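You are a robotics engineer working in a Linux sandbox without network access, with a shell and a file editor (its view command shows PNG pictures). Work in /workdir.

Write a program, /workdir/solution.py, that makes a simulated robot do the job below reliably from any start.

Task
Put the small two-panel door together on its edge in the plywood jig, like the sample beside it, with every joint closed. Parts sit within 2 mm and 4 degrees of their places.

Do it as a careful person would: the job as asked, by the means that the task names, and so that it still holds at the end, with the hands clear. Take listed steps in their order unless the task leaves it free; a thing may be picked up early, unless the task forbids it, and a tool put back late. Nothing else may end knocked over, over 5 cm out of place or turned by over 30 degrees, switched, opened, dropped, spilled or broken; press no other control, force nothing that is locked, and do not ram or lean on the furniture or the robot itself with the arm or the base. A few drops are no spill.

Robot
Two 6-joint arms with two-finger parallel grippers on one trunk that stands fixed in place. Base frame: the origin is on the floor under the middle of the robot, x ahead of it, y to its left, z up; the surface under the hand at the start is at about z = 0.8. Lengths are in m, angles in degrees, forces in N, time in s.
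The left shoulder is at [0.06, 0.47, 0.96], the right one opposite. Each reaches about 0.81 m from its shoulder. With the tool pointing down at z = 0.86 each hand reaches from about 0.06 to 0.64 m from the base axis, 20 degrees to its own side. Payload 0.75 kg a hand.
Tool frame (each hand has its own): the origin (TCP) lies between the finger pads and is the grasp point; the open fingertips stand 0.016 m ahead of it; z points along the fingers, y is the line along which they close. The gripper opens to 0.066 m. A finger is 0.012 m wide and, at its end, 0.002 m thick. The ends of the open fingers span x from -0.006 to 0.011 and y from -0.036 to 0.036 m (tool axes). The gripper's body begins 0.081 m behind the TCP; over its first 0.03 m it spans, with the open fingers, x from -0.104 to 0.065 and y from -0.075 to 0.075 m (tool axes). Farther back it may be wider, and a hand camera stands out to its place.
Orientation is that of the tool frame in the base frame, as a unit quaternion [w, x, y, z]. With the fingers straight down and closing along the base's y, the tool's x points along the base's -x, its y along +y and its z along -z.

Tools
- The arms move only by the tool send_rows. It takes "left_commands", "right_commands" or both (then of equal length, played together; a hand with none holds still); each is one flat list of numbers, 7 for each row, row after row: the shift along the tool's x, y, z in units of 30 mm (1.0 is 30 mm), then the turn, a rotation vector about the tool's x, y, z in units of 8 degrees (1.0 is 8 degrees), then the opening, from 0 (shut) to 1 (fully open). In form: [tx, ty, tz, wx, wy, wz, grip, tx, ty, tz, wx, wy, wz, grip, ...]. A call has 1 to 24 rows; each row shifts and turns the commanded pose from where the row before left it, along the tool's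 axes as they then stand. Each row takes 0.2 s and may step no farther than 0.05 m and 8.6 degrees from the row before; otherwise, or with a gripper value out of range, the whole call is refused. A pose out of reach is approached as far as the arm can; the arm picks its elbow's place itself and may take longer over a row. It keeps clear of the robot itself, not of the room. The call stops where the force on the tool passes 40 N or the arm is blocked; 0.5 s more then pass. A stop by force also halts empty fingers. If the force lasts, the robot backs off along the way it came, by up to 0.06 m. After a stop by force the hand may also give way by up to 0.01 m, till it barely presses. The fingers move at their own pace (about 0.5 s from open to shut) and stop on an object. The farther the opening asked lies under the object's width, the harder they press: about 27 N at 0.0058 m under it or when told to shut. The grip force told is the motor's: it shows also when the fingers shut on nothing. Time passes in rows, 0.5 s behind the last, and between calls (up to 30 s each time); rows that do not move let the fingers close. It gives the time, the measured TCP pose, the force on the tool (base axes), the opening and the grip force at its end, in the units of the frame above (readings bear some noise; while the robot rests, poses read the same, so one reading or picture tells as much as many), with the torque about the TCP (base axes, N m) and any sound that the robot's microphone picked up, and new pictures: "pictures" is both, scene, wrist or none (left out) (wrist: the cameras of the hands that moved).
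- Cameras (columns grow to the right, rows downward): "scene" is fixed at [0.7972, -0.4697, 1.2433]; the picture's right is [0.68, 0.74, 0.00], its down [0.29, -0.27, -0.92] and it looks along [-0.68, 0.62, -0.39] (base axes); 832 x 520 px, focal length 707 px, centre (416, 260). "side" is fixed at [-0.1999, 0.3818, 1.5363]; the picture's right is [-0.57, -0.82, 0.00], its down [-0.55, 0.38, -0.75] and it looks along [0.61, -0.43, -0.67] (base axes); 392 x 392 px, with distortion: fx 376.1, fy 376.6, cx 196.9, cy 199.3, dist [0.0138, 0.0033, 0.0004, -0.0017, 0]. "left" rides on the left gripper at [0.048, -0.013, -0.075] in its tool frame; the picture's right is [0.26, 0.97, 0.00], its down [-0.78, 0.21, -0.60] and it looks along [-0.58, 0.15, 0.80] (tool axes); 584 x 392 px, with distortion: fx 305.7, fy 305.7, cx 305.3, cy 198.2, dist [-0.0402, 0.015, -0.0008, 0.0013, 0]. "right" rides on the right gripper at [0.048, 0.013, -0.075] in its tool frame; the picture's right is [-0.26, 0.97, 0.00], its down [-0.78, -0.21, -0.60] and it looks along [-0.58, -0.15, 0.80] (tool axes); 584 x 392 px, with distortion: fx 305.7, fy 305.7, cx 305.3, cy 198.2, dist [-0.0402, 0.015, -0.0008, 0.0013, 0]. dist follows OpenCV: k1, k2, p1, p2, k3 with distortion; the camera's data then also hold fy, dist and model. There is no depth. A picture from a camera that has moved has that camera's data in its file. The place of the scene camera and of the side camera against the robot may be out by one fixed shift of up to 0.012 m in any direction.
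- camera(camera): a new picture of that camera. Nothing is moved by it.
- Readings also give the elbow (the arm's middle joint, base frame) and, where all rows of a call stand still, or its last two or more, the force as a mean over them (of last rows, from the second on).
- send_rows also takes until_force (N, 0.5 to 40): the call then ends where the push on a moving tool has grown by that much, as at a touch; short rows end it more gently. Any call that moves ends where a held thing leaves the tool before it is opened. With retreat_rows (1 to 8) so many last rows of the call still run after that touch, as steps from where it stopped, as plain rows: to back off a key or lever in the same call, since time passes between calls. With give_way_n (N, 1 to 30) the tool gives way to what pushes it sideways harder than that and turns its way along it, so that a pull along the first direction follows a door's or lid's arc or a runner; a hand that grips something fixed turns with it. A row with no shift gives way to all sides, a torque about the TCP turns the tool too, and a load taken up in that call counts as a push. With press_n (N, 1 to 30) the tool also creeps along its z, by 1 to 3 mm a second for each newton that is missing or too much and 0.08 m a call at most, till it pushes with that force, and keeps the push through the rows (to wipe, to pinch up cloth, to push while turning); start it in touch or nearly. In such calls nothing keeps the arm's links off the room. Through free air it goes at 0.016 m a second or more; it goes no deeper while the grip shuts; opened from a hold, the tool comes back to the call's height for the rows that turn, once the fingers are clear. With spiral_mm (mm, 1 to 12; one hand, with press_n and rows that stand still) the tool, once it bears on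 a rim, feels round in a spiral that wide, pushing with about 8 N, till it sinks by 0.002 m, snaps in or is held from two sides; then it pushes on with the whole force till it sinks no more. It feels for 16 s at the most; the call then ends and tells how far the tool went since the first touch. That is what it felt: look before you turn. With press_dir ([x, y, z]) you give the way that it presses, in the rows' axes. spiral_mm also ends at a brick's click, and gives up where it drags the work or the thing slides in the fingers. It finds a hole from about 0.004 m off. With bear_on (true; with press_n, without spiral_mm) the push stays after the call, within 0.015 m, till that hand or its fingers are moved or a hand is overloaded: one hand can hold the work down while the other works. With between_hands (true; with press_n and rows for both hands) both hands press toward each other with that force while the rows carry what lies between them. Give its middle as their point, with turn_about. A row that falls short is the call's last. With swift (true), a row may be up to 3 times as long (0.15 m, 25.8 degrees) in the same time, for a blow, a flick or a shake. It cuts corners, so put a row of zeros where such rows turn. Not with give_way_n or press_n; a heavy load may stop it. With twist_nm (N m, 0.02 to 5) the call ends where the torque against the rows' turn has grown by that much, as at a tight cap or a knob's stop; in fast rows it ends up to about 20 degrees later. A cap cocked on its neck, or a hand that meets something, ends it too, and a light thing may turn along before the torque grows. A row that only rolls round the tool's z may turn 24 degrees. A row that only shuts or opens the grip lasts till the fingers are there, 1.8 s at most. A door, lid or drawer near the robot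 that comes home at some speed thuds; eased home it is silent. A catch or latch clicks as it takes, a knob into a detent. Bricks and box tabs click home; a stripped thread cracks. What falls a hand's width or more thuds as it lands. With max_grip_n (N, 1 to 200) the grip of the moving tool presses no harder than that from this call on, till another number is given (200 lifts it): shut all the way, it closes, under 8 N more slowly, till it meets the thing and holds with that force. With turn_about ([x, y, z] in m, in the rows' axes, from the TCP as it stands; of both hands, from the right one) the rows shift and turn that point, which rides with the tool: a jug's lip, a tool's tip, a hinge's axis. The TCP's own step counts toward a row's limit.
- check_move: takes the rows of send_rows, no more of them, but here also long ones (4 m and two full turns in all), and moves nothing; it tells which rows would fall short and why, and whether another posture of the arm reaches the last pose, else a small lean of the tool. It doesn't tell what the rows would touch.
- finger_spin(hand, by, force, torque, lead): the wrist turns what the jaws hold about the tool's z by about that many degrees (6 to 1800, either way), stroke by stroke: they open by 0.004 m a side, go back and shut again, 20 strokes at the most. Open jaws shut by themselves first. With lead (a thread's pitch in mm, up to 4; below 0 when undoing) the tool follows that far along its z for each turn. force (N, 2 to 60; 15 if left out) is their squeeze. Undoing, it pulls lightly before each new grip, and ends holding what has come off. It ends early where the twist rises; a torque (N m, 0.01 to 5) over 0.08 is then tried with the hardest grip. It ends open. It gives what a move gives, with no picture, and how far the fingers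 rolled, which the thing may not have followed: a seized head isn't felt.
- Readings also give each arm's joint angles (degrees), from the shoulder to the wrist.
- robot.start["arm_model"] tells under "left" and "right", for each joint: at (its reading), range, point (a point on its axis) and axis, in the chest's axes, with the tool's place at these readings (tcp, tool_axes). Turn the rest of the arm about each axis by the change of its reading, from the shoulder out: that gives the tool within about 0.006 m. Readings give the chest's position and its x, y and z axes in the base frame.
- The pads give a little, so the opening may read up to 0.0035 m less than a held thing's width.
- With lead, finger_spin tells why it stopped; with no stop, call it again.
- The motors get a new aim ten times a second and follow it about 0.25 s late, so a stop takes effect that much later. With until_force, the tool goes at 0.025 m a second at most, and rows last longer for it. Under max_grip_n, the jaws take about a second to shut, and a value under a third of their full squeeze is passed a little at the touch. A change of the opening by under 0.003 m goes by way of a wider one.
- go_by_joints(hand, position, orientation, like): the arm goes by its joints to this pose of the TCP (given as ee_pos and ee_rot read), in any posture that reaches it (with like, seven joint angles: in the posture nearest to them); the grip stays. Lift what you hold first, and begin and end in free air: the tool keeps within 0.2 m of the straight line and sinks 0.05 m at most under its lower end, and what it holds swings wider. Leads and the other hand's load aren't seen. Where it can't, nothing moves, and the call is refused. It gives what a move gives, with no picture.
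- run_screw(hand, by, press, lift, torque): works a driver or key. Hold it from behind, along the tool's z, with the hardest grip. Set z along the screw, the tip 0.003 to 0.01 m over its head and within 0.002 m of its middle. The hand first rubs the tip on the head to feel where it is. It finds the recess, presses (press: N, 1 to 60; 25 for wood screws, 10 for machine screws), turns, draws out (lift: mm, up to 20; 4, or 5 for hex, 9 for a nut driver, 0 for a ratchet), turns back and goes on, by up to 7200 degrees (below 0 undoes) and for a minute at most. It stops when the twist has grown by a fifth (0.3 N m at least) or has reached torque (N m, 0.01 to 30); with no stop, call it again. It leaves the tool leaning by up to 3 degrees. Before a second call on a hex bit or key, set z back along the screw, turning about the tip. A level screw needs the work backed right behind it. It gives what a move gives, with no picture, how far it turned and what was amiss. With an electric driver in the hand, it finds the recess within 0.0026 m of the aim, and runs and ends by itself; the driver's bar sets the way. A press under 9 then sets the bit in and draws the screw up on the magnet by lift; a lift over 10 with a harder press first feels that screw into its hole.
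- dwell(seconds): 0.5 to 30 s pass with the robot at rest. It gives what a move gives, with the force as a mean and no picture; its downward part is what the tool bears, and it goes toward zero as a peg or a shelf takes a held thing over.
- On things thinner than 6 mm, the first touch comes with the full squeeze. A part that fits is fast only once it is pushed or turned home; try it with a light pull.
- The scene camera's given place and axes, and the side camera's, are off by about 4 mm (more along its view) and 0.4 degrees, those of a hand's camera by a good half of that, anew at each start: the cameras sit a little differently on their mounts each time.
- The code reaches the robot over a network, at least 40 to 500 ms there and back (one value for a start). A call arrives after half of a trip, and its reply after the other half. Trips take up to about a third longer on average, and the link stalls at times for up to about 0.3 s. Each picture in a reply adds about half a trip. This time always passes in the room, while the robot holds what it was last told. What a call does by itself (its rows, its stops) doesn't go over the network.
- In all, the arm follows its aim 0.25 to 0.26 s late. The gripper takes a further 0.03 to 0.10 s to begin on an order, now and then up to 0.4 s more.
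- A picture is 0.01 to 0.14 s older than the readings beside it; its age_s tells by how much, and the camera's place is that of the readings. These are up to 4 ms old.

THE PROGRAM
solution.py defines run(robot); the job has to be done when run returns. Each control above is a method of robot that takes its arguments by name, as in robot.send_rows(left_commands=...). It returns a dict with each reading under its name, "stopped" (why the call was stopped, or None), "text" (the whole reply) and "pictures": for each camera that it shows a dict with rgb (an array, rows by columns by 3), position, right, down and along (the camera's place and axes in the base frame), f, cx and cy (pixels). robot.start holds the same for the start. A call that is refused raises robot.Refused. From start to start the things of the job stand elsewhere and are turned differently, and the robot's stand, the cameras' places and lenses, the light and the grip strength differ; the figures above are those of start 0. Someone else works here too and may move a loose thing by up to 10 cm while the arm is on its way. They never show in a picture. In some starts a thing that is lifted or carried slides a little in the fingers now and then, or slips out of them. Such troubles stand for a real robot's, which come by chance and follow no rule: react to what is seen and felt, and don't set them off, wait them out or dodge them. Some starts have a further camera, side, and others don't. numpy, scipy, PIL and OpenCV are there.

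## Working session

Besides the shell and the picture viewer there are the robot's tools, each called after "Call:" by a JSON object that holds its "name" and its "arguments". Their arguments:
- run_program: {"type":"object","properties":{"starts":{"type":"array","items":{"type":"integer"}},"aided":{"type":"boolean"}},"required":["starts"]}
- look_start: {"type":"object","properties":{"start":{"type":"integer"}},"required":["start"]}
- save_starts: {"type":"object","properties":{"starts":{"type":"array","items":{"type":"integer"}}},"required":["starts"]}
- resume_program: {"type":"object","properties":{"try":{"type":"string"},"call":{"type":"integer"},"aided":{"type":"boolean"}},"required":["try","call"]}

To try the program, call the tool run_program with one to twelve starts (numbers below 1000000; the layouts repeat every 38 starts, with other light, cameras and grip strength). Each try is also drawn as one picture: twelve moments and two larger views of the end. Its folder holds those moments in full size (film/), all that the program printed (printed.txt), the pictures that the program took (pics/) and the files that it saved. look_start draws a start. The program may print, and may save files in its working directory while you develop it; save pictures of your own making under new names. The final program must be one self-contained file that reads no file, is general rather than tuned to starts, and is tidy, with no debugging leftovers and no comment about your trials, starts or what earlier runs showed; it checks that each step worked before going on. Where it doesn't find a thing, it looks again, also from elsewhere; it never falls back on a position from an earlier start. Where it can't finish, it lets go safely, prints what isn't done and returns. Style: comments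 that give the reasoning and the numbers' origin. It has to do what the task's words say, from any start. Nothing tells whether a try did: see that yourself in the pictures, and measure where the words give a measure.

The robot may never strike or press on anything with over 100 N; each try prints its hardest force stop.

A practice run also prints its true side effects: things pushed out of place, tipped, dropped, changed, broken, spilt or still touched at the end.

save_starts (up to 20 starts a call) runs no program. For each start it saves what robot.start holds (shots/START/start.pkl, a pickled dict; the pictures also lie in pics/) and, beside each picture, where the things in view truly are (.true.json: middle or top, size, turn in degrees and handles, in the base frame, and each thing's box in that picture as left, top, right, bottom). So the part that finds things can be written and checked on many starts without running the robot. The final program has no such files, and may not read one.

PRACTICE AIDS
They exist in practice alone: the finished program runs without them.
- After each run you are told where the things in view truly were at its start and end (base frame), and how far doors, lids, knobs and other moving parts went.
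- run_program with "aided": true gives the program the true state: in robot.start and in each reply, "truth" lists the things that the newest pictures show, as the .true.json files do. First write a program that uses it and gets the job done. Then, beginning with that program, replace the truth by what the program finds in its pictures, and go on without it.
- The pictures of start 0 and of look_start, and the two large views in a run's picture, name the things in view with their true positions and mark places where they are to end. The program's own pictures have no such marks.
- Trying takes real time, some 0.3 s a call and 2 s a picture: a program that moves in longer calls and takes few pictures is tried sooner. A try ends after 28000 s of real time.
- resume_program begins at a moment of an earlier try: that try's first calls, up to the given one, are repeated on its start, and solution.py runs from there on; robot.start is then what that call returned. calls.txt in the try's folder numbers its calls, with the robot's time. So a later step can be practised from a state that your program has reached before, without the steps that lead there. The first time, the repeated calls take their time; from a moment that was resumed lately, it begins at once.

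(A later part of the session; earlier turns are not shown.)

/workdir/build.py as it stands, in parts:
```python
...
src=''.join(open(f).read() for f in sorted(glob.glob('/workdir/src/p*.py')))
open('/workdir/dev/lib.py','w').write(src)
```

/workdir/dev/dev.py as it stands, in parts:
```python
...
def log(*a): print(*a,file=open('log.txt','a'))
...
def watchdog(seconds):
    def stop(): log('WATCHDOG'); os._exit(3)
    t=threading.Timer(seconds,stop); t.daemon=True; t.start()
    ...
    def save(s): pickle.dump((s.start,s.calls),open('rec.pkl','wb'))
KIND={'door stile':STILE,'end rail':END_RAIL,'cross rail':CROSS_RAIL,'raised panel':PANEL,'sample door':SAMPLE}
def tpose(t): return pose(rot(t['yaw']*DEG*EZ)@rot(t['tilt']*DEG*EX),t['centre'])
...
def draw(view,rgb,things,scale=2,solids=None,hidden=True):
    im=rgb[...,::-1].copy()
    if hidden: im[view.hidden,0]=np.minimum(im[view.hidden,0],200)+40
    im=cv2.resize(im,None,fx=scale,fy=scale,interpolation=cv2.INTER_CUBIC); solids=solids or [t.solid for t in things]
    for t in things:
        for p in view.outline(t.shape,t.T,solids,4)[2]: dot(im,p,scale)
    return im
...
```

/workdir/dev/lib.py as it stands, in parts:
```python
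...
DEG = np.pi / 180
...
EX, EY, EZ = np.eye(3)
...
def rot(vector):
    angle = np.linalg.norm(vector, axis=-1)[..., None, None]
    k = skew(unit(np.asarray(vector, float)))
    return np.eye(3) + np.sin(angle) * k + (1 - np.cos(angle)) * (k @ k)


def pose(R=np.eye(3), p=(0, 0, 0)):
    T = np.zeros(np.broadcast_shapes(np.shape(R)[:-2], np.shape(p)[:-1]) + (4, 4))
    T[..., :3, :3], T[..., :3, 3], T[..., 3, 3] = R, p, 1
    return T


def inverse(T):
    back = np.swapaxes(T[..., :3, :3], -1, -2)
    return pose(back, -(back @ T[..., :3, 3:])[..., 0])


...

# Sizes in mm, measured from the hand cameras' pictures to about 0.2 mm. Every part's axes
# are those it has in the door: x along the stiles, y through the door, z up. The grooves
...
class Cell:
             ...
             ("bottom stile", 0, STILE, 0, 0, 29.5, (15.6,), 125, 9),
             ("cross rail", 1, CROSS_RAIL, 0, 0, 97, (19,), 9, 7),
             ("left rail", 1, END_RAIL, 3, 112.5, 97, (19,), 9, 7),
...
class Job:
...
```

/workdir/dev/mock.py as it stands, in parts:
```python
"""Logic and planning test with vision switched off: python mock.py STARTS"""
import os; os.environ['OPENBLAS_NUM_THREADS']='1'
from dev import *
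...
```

```bash
cd /workdir; ls runs/015_start0 runs/015_start0/pics | head -50; head -5 runs/015_start0/calls.txt | cut -c1-200; du -sh runs; df -h /workdir | tail -1; free -m; cat mont.py
```

```text
runs/015_start0:
calls.txt
film
film.png
log.txt
pics
printed.txt
solution.py
survey.pkl

runs/015_start0/pics:
000_left.json
000_left.png
000_right.json
000_right.png
000_scene.json
000_scene.png
000_side.json
000_side.png
003_left.json
003_left.png
004_left.json
004_left.png
006_left.json
006_left.png
007_left.json
007_left.png
012_right.json
012_right.png
014_right.json
014_right.png
015_right.json
015_right.png
017_right.json
017_right.png
018_right.json
018_right.png
023_scene.json
023_scene.png
1 5.6 s send_rows
2 8.6 s send_rows
3 11.8 s send_rows
4 16.4 s send_rows
5 20.2 s send_rows
1.3G	runs
/dev/vda        252G  3.6G   78G   5% /
               total        used        free      shared  buff/cache   available
Mem:            3984         326        3164          13         718        3658
Swap:              0           0           0
import sys, cv2, numpy as np
def mont(files, cols, out, scale=1.0, labels=None):
    ims=[cv2.imread(f) if isinstance(f,str) else f for f in files]
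    h=max(i.shape[0] for i in ims); w=max(i.shape[1] for i in ims)
    rows=(len(ims)+cols-1)//cols
    M=np.zeros((rows*h,cols*w,3),np.uint8)
    for k,i in enumerate(ims):
        M[(k//cols)*h:(k//cols)*h+i.shape[0],(k%cols)*w:(k%cols)*w+i.shape[1]]=i
        if labels: cv2.putText(M,str(labels[k]),((k%cols)*w+5,(k//cols)*h+22),0,0.7,(0,255,0),2)
    if scale!=1: M=cv2.resize(M,None,fx=scale,fy=scale,interpolation=cv2.INTER_AREA if scale<1 else cv2.INTER_CUBIC)
    cv2.imwrite(out,M)
```

```bash
cd /workdir; cat > dev/wrap.py <<'E'
"""Runs the job with logging, overlays, a record of replies and a watchdog."""
import os; os.environ['OPENBLAS_NUM_THREADS']='1'
import shutil, traceback
from dev import *
S=dict(job=None,robot=None,n=0,draw=True)
def fmt(w):
    if isinstance(w,Thing): return '%s#%d'%(w.name,w.span.start//6)
    if isinstance(w,list): return '['+' '.join(fmt(x) for x in w)+']'
    return '%.2f'%w if isinstance(w,float) else str(w)
def in_jig(T): return inverse(S['job'].cell.fixtures[0].T)@T
NAMES={'stile':('door stile',),'rail':('end rail','cross rail'),'panel':('raised panel',)}
def where(part):
    T=in_jig(part.T); r=S['robot']; out='at %s rv %s'%(T[:3,3]*1000,Rotation.from_matrix(T[:3,:3]).as_rotvec()/DEG)
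    ts=[t for t in (r.last.get('truth') or []) if t['name'] in NAMES[part.name]]
    if ts and S.get('jig') is not None:
        P=[(inverse(S['jig'])@tpose(t)) for t in ts]; k=np.argmin([np.linalg.norm(p[:3,3]-T[:3,3]) for p in P])
        out+=' ERR %s true yaw %s tilt %s est tilt %.1f'%((T[:3,3]-P[k][:3,3])*1000,ts[k]['yaw'],ts[k]['tilt'],np.degrees(np.arccos(T[2,2])))
    return out
def tr(*a):
    r=S['robot']; extra=''
    if a[0] in('track','placed'): extra=where([w for w in a if isinstance(w,Thing)][0])
    if a[0]=='stock': extra=''.join('\n      %s %s %s %s'%(fmt(p),[k for k,v in vars(lib).items() if v is p.shape][0],getattr(p,'grooves',''),where(p)) for p in a[1])
    log('%3d %5.0f'%(r.n,r.last.get('t',0)),*map(fmt,a),extra)
class Recorder:
    def __init__(s,robot):
        s.robot,s.start,s.Refused,s.n,s.last=robot,robot.start,robot.Refused,0,robot.start; s.keep('start',{},robot.start)
    def keep(s,name,kw,o):
        if S.get('replay'): return
        o=dict(o,pictures={k:{a:b for a,b in p.items() if a!='rgb'} for k,p in (o.get('pictures') or {}).items()})
        pickle.dump((name,kw,o),open('rec.pkl','ab'))
    def __getattr__(s,name):
        def f(**kw):
            o=getattr(s.robot,name)(**kw); s.n+=1; s.last=o; s.keep(name,kw,o)
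            if o.get('stopped'): tr('STOPPED',o['stopped'],o['text'][:300].replace('\n',' | '))
            elif 'thud' in o['text'] or 'sound' in o['text']: tr('SOUND',[l for l in o['text'].split('\n') if 'thud' in l or 'sound' in l])
            return o
        return f
def hook():
    lib.trace=tr
    _v=Cell.view
    def view(s,name,picture):
        v=_v(s,name,picture); v.rgb=picture['rgb']; v.name=name; v.n=S['robot'].n; return v
    Cell.view=view
    _t=Cell.track
    def track(s,part,views,*a,**k):
        o=_t(s,part,views,*a,**k)
        if S['draw'] and len(views)<4:
            os.makedirs('ov',exist_ok=True)
            for v in views: cv2.imwrite('ov/%03d_%s.jpg'%(v.n,v.name),draw(v,v.rgb,s.fixtures+s.parts,2,hidden=False),[cv2.IMWRITE_JPEG_QUALITY,85])
        return o
    Cell.track=track
    _w=Cell.views
    def views(s,*a,**k):
        o=_w(s,*a,**k); tr('views',[(v.name+' %.2f'%v.share) for v in o if hasattr(v,'share')]); return o
    Cell.views=views
    _i=Job.__init__
    def init(s,robot): S['job']=s; _i(s,robot)
    Job.__init__=init
def run(robot,limit=1500):
    if not S.get('replay'): watchdog(limit); shutil.copy('/workdir/dev/lib.py','lib_used.py')
    S['robot']=robot=Recorder(robot); hook(); t0=time.process_time()
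    tj=[t for t in robot.start.get('truth') or [] if t['name']=='sample door']
    if tj: S['jig']=pose(rot(90*DEG*EZ),(tj[0]['centre'][0]-.045,tj[0]['centre'][1]-.3,.8))
    try: lib.run(robot)
    except Exception: log(traceback.format_exc()); raise
    finally: tr('END cpu',time.process_time()-t0)
E
cat > solution.py <<'E'
import sys; sys.path.insert(0,'/workdir/dev')
import wrap
def run(robot): wrap.run(robot,1300)
E
cd dev; timeout 200 python stub.py 3 2>&1 | tail -5; tail -20 /tmp/stub/log.txt | cut -c1-200; grep -h centre -A4 /workdir/shots/3/pics/*scene.true.json | head -20
```

```text
165     0 candidate panel 0.22 [267.47 262.54 898.8 ] 
165     0 candidate panel 0.00 [521.63 263.09 855.96] 
165     0 candidate panel 0.36 [ 243.54 -587.66  914.46] 
165     0 candidate panel 0.35 [513.28 215.07 864.96] 
165     0 candidate stile 0.00 [522.3  291.32 873.38] 
165     0 candidate rail 0.00 [501.91 241.99 888.84] 
165     0 candidate rail 0.00 [493.71 245.63 899.09] 
165     0 candidate rail 0.23 [246.63 289.11 931.49] 
165     0 candidate rail 0.00 [502.71 244.28 903.76] 
165     0 candidate rail 0.33 [ 276.39 -580.34  901.97] 
165     0 candidate rail 0.46 [251.21 287.86 930.98] 
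165     0 candidate rail 0.00 [506.53 245.13 911.26] 
165     0 candidate panel 0.00 [512.38 245.79 859.3 ] 
165     0 candidate panel 0.00 [508.01 251.86 862.39] 
165     0 candidate panel 0.52 [ 241.38 -584.72  914.04] 
165     0 candidate panel 0.19 [269.14 254.54 900.84] 
165     0 candidate panel 0.38 [ 236.48 -591.17  915.89] 
165     0 candidate panel 0.00 [540.03 265.64 849.82] 
165     0 candidate panel 0.28 [580.3  220.86 933.23] 
165     0 candidate stile 0.00 [524.24 291.32 874.39] 
{"time_s": 0.0, "things": [{"name": "door stile", "centre": [0.321, -0.102, 0.817], "size": [0.26, 0.018, 0.035], "yaw": -93.0, "tilt": 0, "foot_top_z": [0.8, 0.835], "box": [391, 297, 444, 356]}, {"name": "end rail", "centre": [0.482, -0.307, 0.819], "size": [0.035, 0.018, 0.138], "yaw": -163.0, "tilt": 90, "foot_top_z": [0.8, 0.839], "box": [520, 330, 589, 366]}, {"name": "end rail", "centre": [0.242, -0.402, 0.809], "size": [0.035, 0.018, 0.138], "yaw": 60.0, "tilt": 90, "foot_top_z": [0.8, 0.818], "box": [396, 384, 486, 410]}, {"name": "cross rail", "centre": [0.424, -0.387, 0.809], "size": [0.034, 0.018, 0.138], "yaw": 79.0, "tilt": 90, "foot_top_z": [0.8, 0.818], "box": [500, 365, 592, 388]}, {"name": "raised panel", "centre": [0.282, 0.17, 0.861], "size": [0.093, 0.013, 0.115], "yaw": -90.0, "tilt": 0, "foot_top_z": [0.804, 0.919], "box": [347, 241, 362, 288]}, {"name": "raised panel", "centre": [0.338, 0.17, 0.861], "size": [0.093, 0.013, 0.115], "yaw": -90.0, "tilt": 0, "foot_top_z": [0.804, 0.919], "box": [372, 239, 388, 286]}, {"name": "door stile", "centre": [0.27, -0.042, 0.817], "size": [0.26, 0.018, 0.035], "yaw": -95.0, "tilt": 180, "foot_top_z": [0.8, 0.835], "box": [360, 292, 401, 350]}, {"name": "sample door", "centre": [0.445, 0.22, 0.897], "size": [0.26, 0.018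, 0.17], "yaw": -90.0, "tilt": 0, "foot_top_z": [0.812, 0.982], "box": [396, 204, 444, 295]}, {"name": "dyed maple slat", "centre": [0.56, -0.595, 0.828], "size": [0.54, 0.08, 0.012], "yaw": -89.0, "tilt": 0, "foot_top_z": [0.822, 0.834], "box": [579, 336, 832, 486]}, {"name": "paper-wrapped board", "centre": [0.702, 0.012, 0.815], "size": [0.646, 0.4, 0.031], "yaw": -90.0, "tilt": 0, "foot_top_z": [0.8, 0.831], "box": [444, 255, 755, 354]}, {"name": "small pigeonhole drawer", "centre": [0.75, 0.04, 0.857], "size": [0.16, 0.2, 0.053], "yaw": -178.0, "tilt": 0, "foot_top_z": [0.831, 0.884], "box": [523, 249, 582, 295]}]}
```

Call:
{"name": "run_program", "arguments": {"starts": [1,2,3,4,7,9], "aided": true}}

```text
start 1: the program ran to its end; ended at 368 s after 134 calls; force stops 0; side effects: none; picture: runs/016_start1/film.png
truly, at the start (base frame, m): door stile middle [0.383, -0.073, 0.817], turned -90.0 degrees; end rail middle [0.379, -0.434, 0.809], turned -51.0 degrees; end rail middle [0.471, -0.253, 0.809], turned 106.0 degrees; cross rail middle [0.379, -0.437, 0.827], turned -166.0 degrees; raised panel middle [0.332, 0.17, 0.861], turned -90.0 degrees; raised panel middle [0.388, 0.17, 0.861], turned -90.0 degrees; door stile middle [0.313, -0.05, 0.817], turned -93.0 degrees; sample door middle [0.495, 0.22, 0.897], turned -90.0 degrees
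truly, at the end (base frame, m): door stile middle [0.45, -0.081, 0.829], turned -90.0 degrees; end rail middle [0.45, 0.032, 0.897], turned -90.0 degrees; end rail middle [0.45, -0.193, 0.897], turned 90.0 degrees; cross rail middle [0.45, -0.08, 0.897], turned -90.0 degrees; raised panel middle [0.45, -0.024, 0.896], turned -90.0 degrees; raised panel middle [0.45, -0.136, 0.896], turned -90.0 degrees; door stile middle [0.45, -0.08, 0.964], turned -90.0 degrees; sample door middle [0.495, 0.22, 0.897], turned -90.0 degrees

start 2: the program ran to its end; ended at 463 s after 154 calls; force stops 0; side effects: none; picture: runs/016_start2/film.png
truly, at the start (base frame, m): door stile middle [0.334, -0.155, 0.817], turned -100.0 degrees; end rail middle [0.337, -0.506, 0.809], turned 84.0 degrees; end rail middle [0.434, -0.157, 0.837], turned 94.0 degrees; cross rail middle [0.351, -0.44, 0.809], turned 94.0 degrees; raised panel middle [0.282, 0.12, 0.861], turned -90.0 degrees; raised panel middle [0.338, 0.12, 0.861], turned -90.0 degrees; door stile middle [0.236, -0.174, 0.817], turned -91.0 degrees; sample door middle [0.445, 0.17, 0.897], turned -90.0 degrees; paper-wrapped board middle [0.702, -0.038, 0.815], turned -90.0 degrees; small pigeonhole drawer middle [0.75, -0.01, 0.857], turned -178.0 degrees
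truly, at the end (base frame, m): door stile middle [0.4, -0.13, 0.829], turned 90.0 degrees; end rail middle [0.4, -0.242, 0.897], turned 90.0 degrees; end rail middle [0.4, -0.017, 0.897], turned -90.0 degrees; cross rail middle [0.4, -0.13, 0.897], turned 90.0 degrees; raised panel middle [0.4, -0.185, 0.896], turned -90.0 degrees; raised panel middle [0.4, -0.073, 0.896], turned -90.0 degrees; door stile middle [0.4, -0.129, 0.964], turned 90.0 degrees; dyed maple slat middle [0.559, -0.645, 0.828], turned -90.0 degrees

start 3: the program crashed; ended at 396 s after 130 calls; force stops 0; side effects: door stile2 is still touched; picture: runs/016_start3/film.png
truly, at the start (base frame, m): door stile middle [0.321, -0.102, 0.817], turned -93.0 degrees; end rail middle [0.482, -0.307, 0.819], turned -163.0 degrees; end rail middle [0.242, -0.402, 0.809], turned 60.0 degrees; cross rail middle [0.424, -0.387, 0.809], turned 79.0 degrees; raised panel middle [0.282, 0.17, 0.861], turned -90.0 degrees; raised panel middle [0.338, 0.17, 0.861], turned -90.0 degrees; door stile middle [0.27, -0.042, 0.817], turned -95.0 degrees; sample door middle [0.445, 0.22, 0.897], turned -90.0 degrees; dyed maple slat middle [0.56, -0.595, 0.828], turned -89.0 degrees; paper-wrapped board middle [0.702, 0.012, 0.815], turned -90.0 degrees; small pigeonhole drawer middle [0.75, 0.04, 0.857], turned -178.0 degrees
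truly, at the end (base frame, m): door stile middle [0.4, -0.079, 0.829], turned 90.0 degrees; end rail middle [0.4, 0.033, 0.897], turned -90.0 degrees; end rail middle [0.401, -0.192, 0.897], turned 90.0 degrees; cross rail middle [0.401, -0.08, 0.897], turned 90.0 degrees; raised panel middle [0.401, -0.136, 0.896], turned -90.0 degrees; raised panel middle [0.4, -0.024, 0.896], turned 90.0 degrees; door stile middle [0.398, -0.081, 0.999], turned -90.0 degrees; sample door middle [0.445, 0.22, 0.897], turned -90.0 degrees; paper-wrapped board middle [0.702, 0.012, 0.815], turned -90.0 degrees; small pigeonhole drawer middle [0.74, -0.201, 0.857], turned -1.0 degrees; small framed panel middle [0.78, -0.075, 0.892], turned -93.0 degrees; small pigeonhole drawer middle [0.75, 0.04, 0.857], turned -178.0 degrees
Traceback (most recent call last):
  File "solution.py", line 3, in run
    def run(robot): wrap.run(robot,1300)
                    ~~~~~~~~^^^^^^^^^^^^
  File "/workdir/dev/wrap.py", line 64, in run
    try: lib.run(robot)
         ~~~~~~~^^^^^^^
  File "/workdir/dev/lib.py", line 1835, in run
    Job(robot).run()
    ~~~~~~~~~~~~~~^^
  File "/workdir/dev/lib.py", line 1825, in run
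    self.advance([seat for seat in empty if seat.stage == empty[0].stage])
    ~~~~~~~~~~~~^^^^^^^^^^^^^^^^^^^^^^^^^^^^^^^^^^^^^^^^^^^^^^^^^^^^^^^^^^
  File "/workdir/dev/lib.py", line 1768, in advance
    self.deliver(arm, seat)
    ~~~~~~~~~~~~^^^^^^^^^^^
  File "/workdir/dev/lib.py", line 1793, in deliver
    Insertion(cell, arm, seat, lambda: self.place_of(seat) @ turn, [n for n in neighbours if n]).run()
    ~~~~~~~~~~~~~~~~~~~~~~~~~~~~~~~~~~~~~~~~~~~~~~~~~~~~~~~~~~~~~~~~~~~~~~~~~~~~~~~~~~~~~~~~~~~~~~~~^^
  File "/workdir/dev/lib.py", line 1579, in run
    self.observed = self.call_observer()
                    ~~~~~~~~~~~~~~~~~~^^
  File "/workdir/dev/lib.py", line 1524, in call_observer
    observer.follow(path)
    ~~~~~~~~~~~~~~~^^^^^^
  File "/workdir/dev/lib.py", line 808, in follow
    reply = self.send(aims + [aim, aim, self.command(q)[0]], pictures)
  File "/workdir/dev/lib.py", line 768, in send
    reply = self.robot.send_rows(**{self.side + "_commands": rows.ravel().tolist()}, **options)
  File "/workdir/dev/wrap.py", line 33, in f
    o=getattr(s.robot,name)(**kw); s.n+=1; s.last=o; s.keep(name,kw,o)
Refused: row 7 steps farther than a row can; nothing moved

start 4: the program ran to its end; ended at 449 s after 147 calls; force stops 0; side effects: door panel2 is still touched; picture: runs/016_start4/film.png
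truly, at the start (base frame, m): door stile middle [0.316, -0.062, 0.817], turned 86.0 degrees; end rail middle [0.501, -0.333, 0.835], turned 90.0 degrees; end rail middle [0.358, -0.256, 0.809], turned -83.0 degrees; cross rail middle [0.251, -0.332, 0.809], turned 0.0 degrees; raised panel middle [0.282, 0.17, 0.861], turned -90.0 degrees; raised panel middle [0.338, 0.17, 0.861], turned -90.0 degrees; door stile middle [0.248, -0.091, 0.817], turned -83.0 degrees; sample door middle [0.445, 0.22, 0.897], turned -90.0 degrees
truly, at the end (base frame, m): door stile middle [0.4, -0.079, 0.829], turned -90.0 degrees; end rail middle [0.4, -0.192, 0.897], turned 90.0 degrees; end rail middle [0.4, 0.033, 0.897], turned -90.0 degrees; cross rail middle [0.4, -0.08, 0.897], turned -90.0 degrees; raised panel middle [0.401, -0.135, 0.896], turned -90.0 degrees; raised panel middle [0.289, 0.502, 1.128], turned 4.0 degrees; door stile middle [0.248, -0.091, 0.817], turned -83.0 degrees; sample door middle [0.445, 0.22, 0.897], turned -90.0 degrees; dyed maple slat middle [0.559, -0.595, 0.828], turned -90.0 degrees
the stile has moved
the panel is not where it was
the left hand finds no place for the panel
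the left hand finds no place for the panel
the left hand finds no place for the panel
the left hand finds no place for the panel
the left hand finds no place for the panel
the left hand finds no place for the panel
the left hand finds no place for the panel
the left hand finds no place for the panel
the left hand finds no place for the panel
the left hand finds no place for the panel
the left hand finds no place for the panel
the left hand finds no place for the panel
the left hand finds no place for the panel
the left hand finds no place for the panel
the left hand finds no place for the panel
the left hand finds no place for the panel
the left hand finds no place for the panel
the left hand finds no place for the panel
the left hand finds no place for the panel
the left hand finds no place for the panel
the left hand finds no place for the panel
the left hand finds no place for the panel
the left hand finds no place for the panel

start 7: the program did not end by itself; ended at 969 s after 341 calls; force stops 0; side effects: door stile2 is still touched; picture: runs/016_start7/film.png
truly, at the start (base frame, m): door stile middle [0.311, -0.053, 0.817], turned -94.0 degrees; end rail middle [0.39, -0.357, 0.809], turned -65.0 degrees; end rail middle [0.438, -0.219, 0.825], turned -116.0 degrees; cross rail middle [0.302, -0.318, 0.809], turned 95.0 degrees; raised panel middle [0.282, 0.22, 0.861], turned -90.0 degrees; raised panel middle [0.338, 0.22, 0.861], turned -90.0 degrees; door stile middle [0.254, -0.01, 0.817], turned -87.0 degrees; sample door middle [0.445, 0.27, 0.897], turned -90.0 degrees
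truly, at the end (base frame, m): door stile middle [0.4, -0.03, 0.829], turned -90.0 degrees; end rail middle [0.401, -0.142, 0.897], turned 90.0 degrees; end rail middle [0.401, 0.083, 0.897], turned -90.0 degrees; cross rail middle [0.401, -0.029, 0.897], turned -90.0 degrees; raised panel middle [0.401, 0.027, 0.896], turned 90.0 degrees; raised panel middle [0.401, -0.085, 0.896], turned -90.0 degrees; door stile middle [0.265, 0.016, 0.852], turned -91.0 degrees; sample door middle [0.445, 0.27, 0.897], turned -90.0 degrees; dyed maple slat middle [0.559, -0.545, 0.828], turned -90.0 degrees; paper-wrapped board middle [0.702, 0.062, 0.815], turned -90.0 degrees
the rail does not go in
the rail is not where it was put down
the right arm was stopped (stopped in row 10 (right hand): the held thing left the tool; the commanded pose is now the measured one)

start 9: the program ran to its end; ended at 177 s after 45 calls; force stops 0; side effects: none; picture: runs/016_start9/film.png
truly, at the start (base frame, m): door stile middle [0.334, -0.065, 0.817], turned -89.0 degrees; end rail middle [0.471, -0.285, 0.809], turned 9.0 degrees; end rail middle [0.316, -0.352, 0.809], turned -106.0 degrees; cross rail middle [0.389, -0.21, 0.827], turned 83.0 degrees; raised panel middle [0.282, 0.22, 0.861], turned -90.0 degrees; raised panel middle [0.338, 0.22, 0.861], turned -90.0 degrees; door stile middle [0.243, -0.075, 0.817], turned -92.0 degrees; sample door middle [0.445, 0.27, 0.897], turned -90.0 degrees; dyed maple slat middle [0.559, -0.545, 0.828], turned -90.0 degrees; small pigeonhole drawer middle [0.74, -0.152, 0.857], turned -1.0 degrees
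truly, at the end (base frame, m): door stile middle [0.4, -0.029, 0.829], turned -90.0 degrees; end rail middle [0.473, -0.285, 0.809], turned 7.0 degrees; end rail middle [0.316, -0.352, 0.809], turned -106.0 degrees; cross rail middle [0.433, -0.445, 0.809], turned -164.0 degrees; raised panel middle [0.282, 0.22, 0.861], turned -90.0 degrees; raised panel middle [0.338, 0.22, 0.861], turned -90.0 degrees; door stile middle [0.243, -0.075, 0.817], turned -92.0 degrees; sample door middle [0.445, 0.27, 0.897], turned -90.0 degrees; dyed maple slat middle [0.559, -0.545, 0.828], turned -90.0 degrees
the rail is not where it was
the right arm has no clear way
the right arm has no clear way
the right arm has no clear way
the right arm has no clear way
the right arm has no clear way
the right arm has no clear way
the right arm has no clear way
the right arm has no clear way
the right arm has no clear way
the right arm has no clear way
the right arm has no clear way
the right arm has no clear way
the right arm has no clear way
the right arm has no clear way
the right arm has no clear way
the right arm has no clear way
the right arm has no clear way
the right arm has no clear way
the right arm has no clear way
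the right arm has no clear way
the right arm has no clear way
the right arm has no clear way
the right arm has no clear way
the right arm has no clear way
the right arm has no clear way
the right arm has no clear way
the right arm has no clear way
```

```bash
cd /workdir; cut -c1-230 runs/016_start1/log.txt
```

```text
  2     8 views [left 0.93] 
  3    11 views [left 0.96] 
  4    15 views [left 0.91] 
  5    18 views [left 0.90] 
  8    30 views [right 0.98] 
  9    34 views [right 0.95] 
 10    39 views [right 0.95] 
 11    42 views [right 0.91] 
 13    49 views [right 0.95] 
 15     0 track panel#34 0.72 1 True at [250.46  62.36  60.74] rv [ 0.3   0.4  -0.16] ERR [ 0.46  0.36 -0.26] true yaw -90.0 tilt 0 est tilt 0.5
 15     0 track panel#35 0.81 1 True at [248.7  120.11  62.64] rv [ 1.2   1.1  -0.93] ERR [-1.3   2.11  1.64] true yaw -90.0 tilt 0 est tilt 1.6
 15     0 candidate stile 0.96 [305.73 -47.44 817.37] 
 15     0 candidate stile 0.85 [375.95 -70.55 817.65] 
 15     0 candidate rail 0.93 [ 372.23 -434.81  827.11] 
 15     0 candidate rail 0.87 [ 464.06 -250.41  809.08] 
 15     0 candidate rail 0.45 [461.09 217.58 858.15] 
 15     0 candidate rail 0.91 [ 373.03 -432.52  809.07] 
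 16    62 views [right 0.98] 
 16    62 stock [panel#34 panel#35 stile#29 stile#30 rail#31 rail#32 rail#33] 
      panel#34 PANEL  at [250.41  62.35  60.75] rv [ 0.32  0.36 -0.14] ERR [ 0.41  0.35 -0.25] true yaw -90.0 tilt 0 est tilt 0.5
      panel#35 PANEL  at [248.65 120.08  62.61] rv [ 1.23  1.09 -0.94] ERR [-1.35  2.08  1.61] true yaw -90.0 tilt 0 est tilt 1.6
      stile#29 STILE [  0.   -18.96] at [ 30.29 137.24  17.37] rv [-179.65    5.1    -0.1 ] ERR [0.29 0.24 0.37] true yaw -93.0 tilt 180 est tilt 179.7
      stile#30 STILE [24.  0.] at [ 7.23 66.65 17.65] rv [ -0.12   0.38 179.73] ERR [ 0.23 -0.35  0.65] true yaw -90.0 tilt 0 est tilt 0.3
      rail#31 CROSS_RAIL [3. 3.] at [-356.94   71.33   27.13] rv [-75.26  59.   -58.97] ERR [0.06 0.33 0.13] true yaw -166.0 tilt 90 est tilt 90.0
      rail#32 END_RAIL [ 0.   -3.42] at [-172.56  -20.92    9.1 ] rv [-89.29 -13.    11.43] ERR [0.44 0.08 0.1 ] true yaw 106.0 tilt 90 est tilt 90.0
      rail#33 END_RAIL [3. 0.] at [-354.41   70.62    9.14] rv [  37.45 -104.89 -105.24] ERR [-0.41 -0.38  0.14] true yaw -51.0 tilt 90 est tilt 90.0
 16    62 plan bottom stile stile#30 0.53 right [] 
 18    70 views [right 0.98] 
 18    70 track stile#30 1.00 1 True at [ 7.19 66.5  17.77] rv [ -0.11  -0.21 179.72] ERR [ 0.19 -0.5   0.77] true yaw -90.0 tilt 0 est tilt 0.2
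 19    74 grasp stile#30 right [-0.81  0.47  1.87] [-0.    0.13 -0.99] [[ 0.  0. 11.]] 0.02 
 21    77 views [right 0.97] 
 21    77 track stile#30 0.97 1 True at [ 7.38 66.11 61.69] rv [  0.18   0.11 179.74] ERR [0.38 0.11 0.69] true yaw -90.0 tilt 0 est tilt 0.1
 21    77 deliver right [0.31 0.11] 
 22    81 views [right 0.98] 
 22    81 track stile#30 0.88 1 True at [-0.93 -0.07 60.33] rv [  -0.08   -0.45 -179.94] ERR [ 0.07 -0.07  0.33] true yaw -90.0 tilt 0 est tilt 0.3
 22    81 see stile#30 [ 0.02 -0.94 30.72  0.3  -0.94 30.94] 0.23 
 24    85 peck stile#30 15.60 0.70 0.34 [3.79 3.64] -7.04 
 25    87 push stile#30 -5.00 [ 0.27 -0.08  0.45 -0.48 -0.08 -0.26] 0 
 26    88 views [right 0.96] 
 26    88 track stile#30 0.93 1 True at [-0.28  0.39 29.58] rv [ -0.12   0.14 179.95] ERR [-0.28  0.39  0.58] true yaw -90.0 tilt 0 est tilt 0.1
 26    88 see stile#30 [-0.26 -0.25  0.24 -0.47 -0.26 -0.08] 0.37 
 28    93 views [right 1.00] 
 28    93 track stile#30 0.92 1 True at [-0.45  0.42 29.76] rv [ -0.2    0.16 179.97] ERR [-0.45  0.42  0.76] true yaw -90.0 tilt 0 est tilt 0.2
 28    93 placed bottom stile stile#30 0.53 at [-0.45  0.42 29.76] rv [ -0.2    0.16 179.97] ERR [-0.45  0.42  0.76] true yaw -90.0 tilt 0 est tilt 0.2
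 28    93 plan cross rail rail#31 0.79 right [] 
 30   105 views [right 0.90] 
 30   105 track rail#31 0.80 6 True at [-357.15   71.25   27.37] rv [-75.38  58.75 -59.02] ERR [-0.15  0.25  0.37] true yaw -166.0 tilt 90 est tilt 89.9
 31   108 grasp rail#31 right [-0.33  0.3  -0.71] [-0.17  0.69 -0.71] [[  0.   0. -43.]] 0.03 
 33   112 views [right 0.92] 
 33   112 track rail#31 0.83 1 True at [-357.35   70.86   71.41] rv [-75.55  57.9  -58.41] ERR [-0.35  0.86  0.41] true yaw -166.0 tilt 90 est tilt 89.7
 33   112 deliver right [ inf 0.26  inf  inf] 
 35   123 views [right 0.83] 
 35   123 track stile#30 1.00 1 True at [-0.32  0.47 29.74] rv [ -0.11   0.31 179.96] ERR [-0.32  0.47  0.74] true yaw -90.0 tilt 0 est tilt 0.2
 35   123 track rail#31 0.89 1 True at [  0.77   2.41 131.91] rv [-179.77    0.29   -0.83] ERR [-0.23  0.41 -0.09] true yaw -90.0 tilt 1 est tilt 179.4
 35   123 see rail#31 [-2.24  1.76 34.83 -2.2   1.76 35.  ] 0.27 
 38   129 peck rail#31 19.00 0.90 0.57 [4.4 4.4] -6.88 
 39   131 push rail#31 -5.00 [ 3.34 -0.18  0.04  3.23 -0.18 -0.02] 0 
 40   132 views [right 0.86] 
 40   132 track stile#30 1.00 1 True at [-0.26  0.41 29.73] rv [ -0.06  -0.03 179.99] ERR [-0.26  0.41 -0.27] true yaw -90.0 tilt 0 est tilt 0.0
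 40   132 track rail#31 0.85 1 True at [-0.02 -0.29 96.98] rv [-179.23   -0.8     0.26] ERR [-0.02 -0.29 -0.02] true yaw -89.0 tilt 1 est tilt 179.2
 40   132 see rail#31 [-0.14  0.05  0.01 -0.31  0.05 -0.04] 0.26 
 42   136 views [right 0.80] 
 42   136 track rail#31 0.87 1 True at [-0.12  0.36 97.37] rv [179.99   0.81  -0.02] ERR [-0.12  0.36  0.37] true yaw -89.0 tilt 0 est tilt 180.0
 42   136 placed cross rail rail#31 0.37 at [-0.12  0.36 97.37] rv [179.99   0.81  -0.02] ERR [-0.12  0.36  0.37] true yaw -89.0 tilt 0 est tilt 180.0
 42   136 plan left rail rail#33 1.32 right [] 
 44   146 views [right 0.96] 
 44   146 track rail#33 0.94 1 True at [-354.57   70.56    9.37] rv [  36.48 -105.19 -104.57] ERR [-0.57 -0.44  0.37] true yaw -51.0 tilt 90 est tilt 90.2
 45   149 grasp rail#33 right [-0.28  0.08  0.48] [-0.38 -0.32 -0.87] [[  0.   3. -34.]] 0.04 
 47   153 views [right 0.99] 
 47   153 track rail#33 0.88 1 True at [-354.76   70.43   55.8 ] rv [  37.11 -105.28 -105.11] ERR [-0.76  0.43  0.8 ] true yaw -51.0 tilt 90 est tilt 90.2
 47   153 deliver right [ inf 0.49] 
 49   162 views [right 1.00] 
 49   162 track stile#30 0.67 6 False at [-0.26  0.4  29.75] rv [ -0.05  -0.15 179.97] ERR [-0.26  0.4   0.75] true yaw -90.0 tilt 0 est tilt 0.1
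 49   162 track rail#33 0.94 1 True at [111.99  -0.68 129.5 ] rv [  1.88 179.83   1.69] ERR [-0.01  0.32 -0.5 ] true yaw -91.0 tilt 179 est tilt 178.9
 49   162 see rail#33 [-0.07 -0.03 32.53 -0.44 -0.03 32.49] 0.42 
 52   168 peck rail#33 19.00 0.90 0.52 [3.66 3.71] -8.73 
 54   172 push rail#33 1.64 [1.95 0.65 2.43 1.83 0.65 2.17] 1 
 55   174 push rail#33 -5.00 [ 2.47  0.81 -0.8   2.52  0.81 -0.89] 1 
 56   175 views [right 1.00] 
 56   175 track stile#30 0.67 6 False at [-0.28  0.41 29.75] rv [ -0.05  -0.17 179.98] ERR [ 0.72  0.41 -0.25] true yaw -90.0 tilt 0 est tilt 0.1
 56   175 track rail#33 0.96 1 True at [112.76   0.05  96.69] rv [  -0.48 -179.83   -1.69] ERR [ 0.76  0.05 -0.31] true yaw -90.0 tilt 179 est tilt 178.9
 56   175 see rail#33 [-0.94  0.36 -0.32 -1.03  0.36 -0.27] 0.49 
 58   179 views [right 1.00] 
 58   179 track rail#33 0.93 1 True at [112.31   0.55  96.94] rv [  0.76 179.57   0.73] ERR [ 0.31  0.55 -0.06] true yaw -90.0 tilt 180 est tilt 179.4
 58   179 placed left rail rail#33 0.01 at [112.31   0.55  96.94] rv [  0.76 179.57   0.73] ERR [ 0.31  0.55 -0.06] true yaw -90.0 tilt 180 est tilt 179.4
 58   179 plan right rail rail#32 2.12 right [] 
 60   187 views [right 0.80] 
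 60   187 track rail#32 0.83 6 True at [-173.02  -20.59    9.22] rv [-89.44 -12.35  11.8 ] ERR [-0.02  0.41  0.22] true yaw 106.0 tilt 90 est tilt 90.1
 61   191 grasp rail#32 right [-0.09  0.48  0.58] [-0.13 -0.03 -0.99] [[  0.  -3. -43.]] 0.04 
 63   194 views [right 0.89] 
 63   194 track rail#32 0.86 1 True at [-173.09  -20.2    53.18] rv [-89.6  -11.92  10.91] ERR [-0.09  0.8   0.18] true yaw 105.0 tilt 90 est tilt 90.2
 63   194 deliver right [ inf 1.27] 
 65   202 views [right 0.00] 
 65   202 track stile#30 0.94 1 True at [-0.46  0.5  29.72] rv [ -0.27  -0.41 179.9 ] ERR [0.54 0.5  0.72] true yaw -90.0 tilt 0 est tilt 0.3
 65   202 track rail#32 0.88 1 True at [-115.96    0.08  130.91] rv [-178.96    2.63    0.5 ] ERR [ 0.04  1.08 -0.09] true yaw 89.0 tilt 179 est tilt 178.9
 65   202 see rail#32 [-0.86 -3.37 33.97 -0.37 -3.38 33.87] 0.46 
 67   206 peck rail#32 19.00 0.70 0.36 [5.23 5.28] -8.79 
 68   208 push rail#32 -5.00 [2.54 1.69 0.02 2.5  1.69 0.02] 0 
 69   209 views [right 0.00] 
 69   209 track stile#30 0.67 6 False at [-0.46  0.5  29.72] rv [ -0.27  -0.42 179.9 ] ERR [0.54 0.5  0.72] true yaw -90.0 tilt 0 est tilt 0.3
 69   209 track rail#32 0.86 1 True at [-111.6     0.4    97.18] rv [-179.12    0.45    0.13] ERR [0.4  0.4  0.18] true yaw 91.0 tilt 179 est tilt 179.1
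 69   209 see rail#32 [-0.8   1.26  0.2  -0.74  1.26  0.17] 0.52 
 71   214 views [right 0.00] 
 71   214 track rail#32 0.86 1 True at [-112.46    0.21   96.97] rv [-179.52    1.7    -0.54] ERR [ 0.54  1.21 -0.03] true yaw 90.0 tilt 180 est tilt 179.4
 71   214 placed right rail rail#32 0.02 at [-112.46    0.21   96.97] rv [-179.52    1.7    -0.54] ERR [ 0.54  1.21 -0.03] true yaw 90.0 tilt 180 est tilt 179.4
 71   214 plan left panel panel#35 1.42 right [] 
 73   224 views [right 0.90] 
 73   224 track panel#35 0.68 6 True at [251.12 118.34  62.83] rv [-0.54  2.56  0.04] ERR [1.12 0.34 1.83] true yaw -90.0 tilt 0 est tilt 2.6
 74   227 grasp panel#35 right [1.84 0.08 1.29] [ 0.01  0.57 -0.82] [[-24.   0.  30.]] 0.01 
 76   231 views [right 0.82] 
 76   231 track panel#35 0.78 1 True at [252.23 118.29 102.16] rv [-0.26  1.1   0.06] ERR [3.23 0.29 0.16] true yaw -90.0 tilt 0 est tilt 1.1
 76   231 deliver right [0.93  inf  inf  inf] 
 77   237 views [right 0.99] 
 77   237 track rail#31 0.89 1 True at [-0.14  0.38 97.39] rv [179.99   0.71  -0.02] ERR [-0.14  0.38  0.39] true yaw -90.0 tilt 0 est tilt 180.0
 77   237 track rail#33 0.97 1 True at [112.39   0.78  96.87] rv [  0.36 179.63   0.34] ERR [ 0.39  0.78 -0.13] true yaw -89.0 tilt 180 est tilt 179.6
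 77   237 track rail#32 0.85 1 True at [-112.43    0.29   97.37] rv [-179.56    1.92   -0.6 ] ERR [0.57 1.29 0.37] true yaw 90.0 tilt 180 est tilt 179.4
 77   237 track panel#35 0.74 1 True at [ 52.62   0.49 238.21] rv [-0.18  0.64 -0.39] ERR [1.62 0.49 1.21] true yaw -90.0 tilt 1 est tilt 0.7
 77   237 see panel#35 [ -0.13  -3.56 142.22   0.35  -3.56 141.21] 0.39 
 82   247 peck panel#35 127.00 inf 0.54 [4.89 5.02] -7.38 
 84   251 peck panel#35 108.00 0.70 0.61 [1.73 1.43] -9.93 
 85   253 push panel#35 76.07 [-1.12  0.17 76.29 -1.76  0.17 76.23] 0 
 86   255 push panel#35 54.26 [ 0.3   0.56 55.06 -0.47  0.55 55.11] 0 
 87   258 push panel#35 33.08 [ 0.16  0.25 32.75 -0.03  0.25 32.52] 0 
 88   260 push panel#35 10.63 [-0.    0.63 10.83 -0.55  0.63 10.75] 0 
 90   264 push panel#35 -0.37 [0.42 2.95 4.22 0.33 2.95 4.86] 1 
 91   266 push panel#35 -5.00 [0.67 4.08 0.83 0.87 4.06 2.22] 1 
 92   268 push panel#35 -5.00 [0.7  3.92 0.82 0.99 3.91 2.13] 1 
 93   270 push panel#35 -5.00 [0.74 4.   0.8  1.16 3.99 2.13] 1 
 94   271 push panel#35 -5.00 [0.66 3.88 0.79 0.97 3.87 2.03] 1 
 95   273 push panel#35 -5.00 [0.76 3.76 0.8  1.03 3.75 1.95] 1 
 96   275 push panel#35 -5.00 [0.54 4.12 0.84 0.76 4.11 2.11] 1 
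 97   276 push panel#35 -5.00 [0.27 4.08 0.81 0.52 4.07 2.08] 1 
 98   277 views [right 0.95] 
 98   277 track rail#31 0.78 6 True at [-3.18  0.24 98.17] rv [-179.86   -0.59   -5.08] ERR [-0.18  0.24  0.17] true yaw -89.0 tilt 3 est tilt 176.8
 98   277 track rail#33 0.91 1 True at [112.27   0.19  96.79] rv [  0.54 179.81  -0.03] ERR [ 0.27  0.19 -0.21] true yaw -90.0 tilt 180 est tilt 179.8
 98   277 track rail#32 0.89 1 True at [-112.46    0.25   97.55] rv [-179.74    2.12   -0.58] ERR [0.54 1.25 0.55] true yaw 90.0 tilt 180 est tilt 179.6
 98   277 track panel#35 0.79 1 True at [55.56 -0.45 95.09] rv [0.22 0.41 1.01] ERR [-0.44 -0.45 -0.91] true yaw -90.0 tilt 0 est tilt 0.5
 98   277 see panel#35 [ 1.47 -0.4  -1.09 -0.28 -0.42 -1.73] 0.61 
100   282 views [right 0.92] 
100   282 track panel#35 0.80 1 True at [56.83 -0.05 97.83] rv [ 0.02 -0.12  0.25] ERR [ 0.83 -0.05  1.83] true yaw -90.0 tilt 0 est tilt 0.1
100   282 placed left panel panel#35 1.42 at [56.83 -0.05 97.83] rv [ 0.02 -0.12  0.25] ERR [ 0.83 -0.05  1.83] true yaw -90.0 tilt 0 est tilt 0.1
100   282 plan right panel panel#34 2.66 right [] 
102   289 views [right 0.88] 
102   289 track panel#34 0.59 6 True at [248.94  62.36  62.1 ] rv [ 0.3  -0.14 -0.21] ERR [-1.06  0.36  1.1 ] true yaw -90.0 tilt 0 est tilt 0.3
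104   294 grasp panel#34 right [ 2.14 -0.07  1.13] [-0.    0.71 -0.71] [[-12.   0.  39.]] 0.01 
106   298 views [right 0.85] 
106   298 track panel#34 0.71 1 True at [248.18  62.05 112.02] rv [ 0.05 -0.84 -0.27] ERR [-1.82  1.05  0.02] true yaw -90.0 tilt 0 est tilt 0.8
106   298 deliver right [0.87  inf  inf  inf] 
107   303 views [right 1.00] 
107   303 track rail#31 0.93 3 True at [-1.77 -1.22 98.11] rv [-178.71   -0.59   -2.86] ERR [-1.77 -1.22  1.11] true yaw -90.0 tilt 0 est tilt 177.8
107   303 track rail#33 0.93 1 True at [112.35   0.11  96.86] rv [  -0.46 -179.93    0.21] ERR [ 0.35  0.11 -0.14] true yaw -90.0 tilt 180 est tilt 179.8
107   303 track rail#32 0.78 6 True at [-112.44    0.2    97.64] rv [-179.64    2.23   -0.62] ERR [0.56 1.2  0.64] true yaw 90.0 tilt 180 est tilt 179.5
107   303 track panel#34 0.77 1 True at [-54.89  -1.2  239.13] rv [0.63 0.5  0.6 ] ERR [0.11 0.8  0.13] true yaw -90.0 tilt 1 est tilt 0.8
107   303 see panel#34 [  1.69   1.07 143.03   0.56   1.06 142.25] 0.38 
109   308 peck panel#34 127.00 0.70 0.53 [3.06 2.98] -9.86 
112   313 peck panel#34 108.00 0.90 0.86 [5.17 5.18] -7.41 
113   315 push panel#34 78.59 [ 0.04 -0.26 79.57  0.16 -0.26 79.34] 0 
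114   318 push panel#34 57.45 [ 0.53  0.55 56.01  0.19  0.54 56.02] 0 
115   320 push panel#34 34.01 [ 0.1   0.06 34.01 -0.14  0.06 33.89] 0 
116   322 push panel#34 11.95 [ 0.23  0.24 11.88  0.3   0.24 11.79] 0 
117   324 push panel#34 -5.00 [ 1.45  1.79 -0.2   1.83  1.79  0.85] 0 
118   325 views [right 0.90] 
118   325 track rail#31 0.94 1 True at [-1.1  -1.09 97.91] rv [-178.87   -0.09   -1.8 ] ERR [-1.1  -0.09  0.91] true yaw -90.0 tilt 0 est tilt 178.4
118   325 track rail#33 0.95 1 True at [112.52  -0.03  96.95] rv [  -0.54 -179.76   -0.09] ERR [ 0.52 -0.03 -0.05] true yaw -90.0 tilt 180 est tilt 179.8
118   325 track rail#32 0.76 6 True at [-113.08   -0.43   97.47] rv [-179.44   -0.58   -0.78] ERR [-0.08  0.57  0.47] true yaw 90.0 tilt 180 est tilt 179.3
118   325 track panel#34 0.69 1 True at [-55.58  -0.96  96.84] rv [ 0.25 -0.8  -0.08] ERR [0.42 0.04 0.84] true yaw -90.0 tilt 0 est tilt 0.8
118   325 see panel#34 [ 1.29  1.7  -0.28  1.22  1.69  0.98] 0.52 
120   330 views [right 0.92] 
120   330 track panel#34 0.80 1 True at [-55.32  -0.25  97.74] rv [0.02 0.41 0.06] ERR [ 0.68 -0.25  1.74] true yaw -90.0 tilt 0 est tilt 0.4
120   330 placed right panel panel#34 1.57 at [-55.32  -0.25  97.74] rv [0.02 0.41 0.06] ERR [ 0.68 -0.25  1.74] true yaw -90.0 tilt 0 est tilt 0.4
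120   330 plan top stile stile#29 0.19 right [] 
121   335 views [right 0.88] 
121   335 track stile#29 0.97 1 True at [ 30.05 137.15  17.49] rv [-179.57    5.1    -0.11] ERR [0.05 0.15 0.49] true yaw -93.0 tilt 180 est tilt 179.6
122   338 grasp stile#29 right [ 1.36  0.41 -0.11] [ 0.01  0.26 -0.97] [[ 0.  0. -5.]] 0.02 
124   342 views [right 0.86] 
124   342 track stile#29 0.99 1 True at [ 29.29 136.74  61.18] rv [-179.83    5.03    0.32] ERR [-0.71 -0.26  0.18] true yaw -93.0 tilt 180 est tilt 179.8
124   342 deliver right [0.13  inf] 
125   347 views [right 0.82] 
125   347 track rail#31 0.83 1 True at [-0.92 -0.87 98.07] rv [-178.9    -0.22   -1.74] ERR [-0.92 -0.87  1.07] true yaw -90.0 tilt 0 est tilt 178.4
125   347 track rail#33 0.90 1 True at [112.47  -0.14  97.01] rv [  -0.62 -179.68    0.17] ERR [ 0.47 -0.14  0.01] true yaw -90.0 tilt 180 est tilt 179.7
125   347 track rail#32 0.95 1 True at [-113.13   -0.3    97.89] rv [-179.55   -0.43   -0.75] ERR [-0.13 -0.3   0.89] true yaw 90.0 tilt 180 est tilt 179.3
125   347 track stile#29 0.90 1 True at [  0.7   -0.1  196.86] rv [179.95  -0.05  -0.24] ERR [-0.3  -0.1  -0.14] true yaw -90.0 tilt 180 est tilt 179.8
125   347 see stile#29 [ 0.7   1.12 32.65  0.35  1.12 32.06] 0.34 
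129   355 peck stile#29 19.00 1.20 0.80 [4.52 4.73] -11.02 
130   357 push stile#29 -5.00 [ 0.47  0.19 -0.79  0.55  0.19  0.67] 0 
131   358 views [right 0.84] 
131   358 track rail#31 0.87 6 True at [-0.23 -0.07 98.24] rv [-179.34   -0.58   -1.32] ERR [-0.23 -0.07  1.24] true yaw -90.0 tilt 0 est tilt 178.9
131   358 track rail#33 0.91 1 True at [112.5    0.08  96.91] rv [  -0.66 -179.54    0.57] ERR [ 0.5   0.08 -0.09] true yaw -90.0 tilt 180 est tilt 179.4
131   358 track rail#32 0.95 1 True at [-113.13   -0.23   98.03] rv [-179.6    -0.23   -0.68] ERR [-0.13 -0.23  1.03] true yaw 90.0 tilt 180 est tilt 179.4
131   358 track stile#29 0.90 1 True at [ -0.39   0.04 164.77] rv [-179.28    0.04    0.11] ERR [-0.39  0.04 -0.23] true yaw -90.0 tilt 180 est tilt 179.3
131   358 see stile#29 [ 0.33  0.06  0.42 -0.02  0.06  0.13] 0.34 
133   362 views [right 0.89] 
133   362 track stile#29 0.90 1 True at [ -0.27   0.14 164.79] rv [-179.7     0.14   -0.  ] ERR [-0.27  0.14  0.79] true yaw -90.0 tilt 180 est tilt 179.7
133   362 placed top stile stile#29 0.29 at [ -0.27   0.14 164.79] rv [-179.7     0.14   -0.  ] ERR [-0.27  0.14  0.79] true yaw -90.0 tilt 180 est tilt 179.7
134   368 END cpu 34.86 
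```

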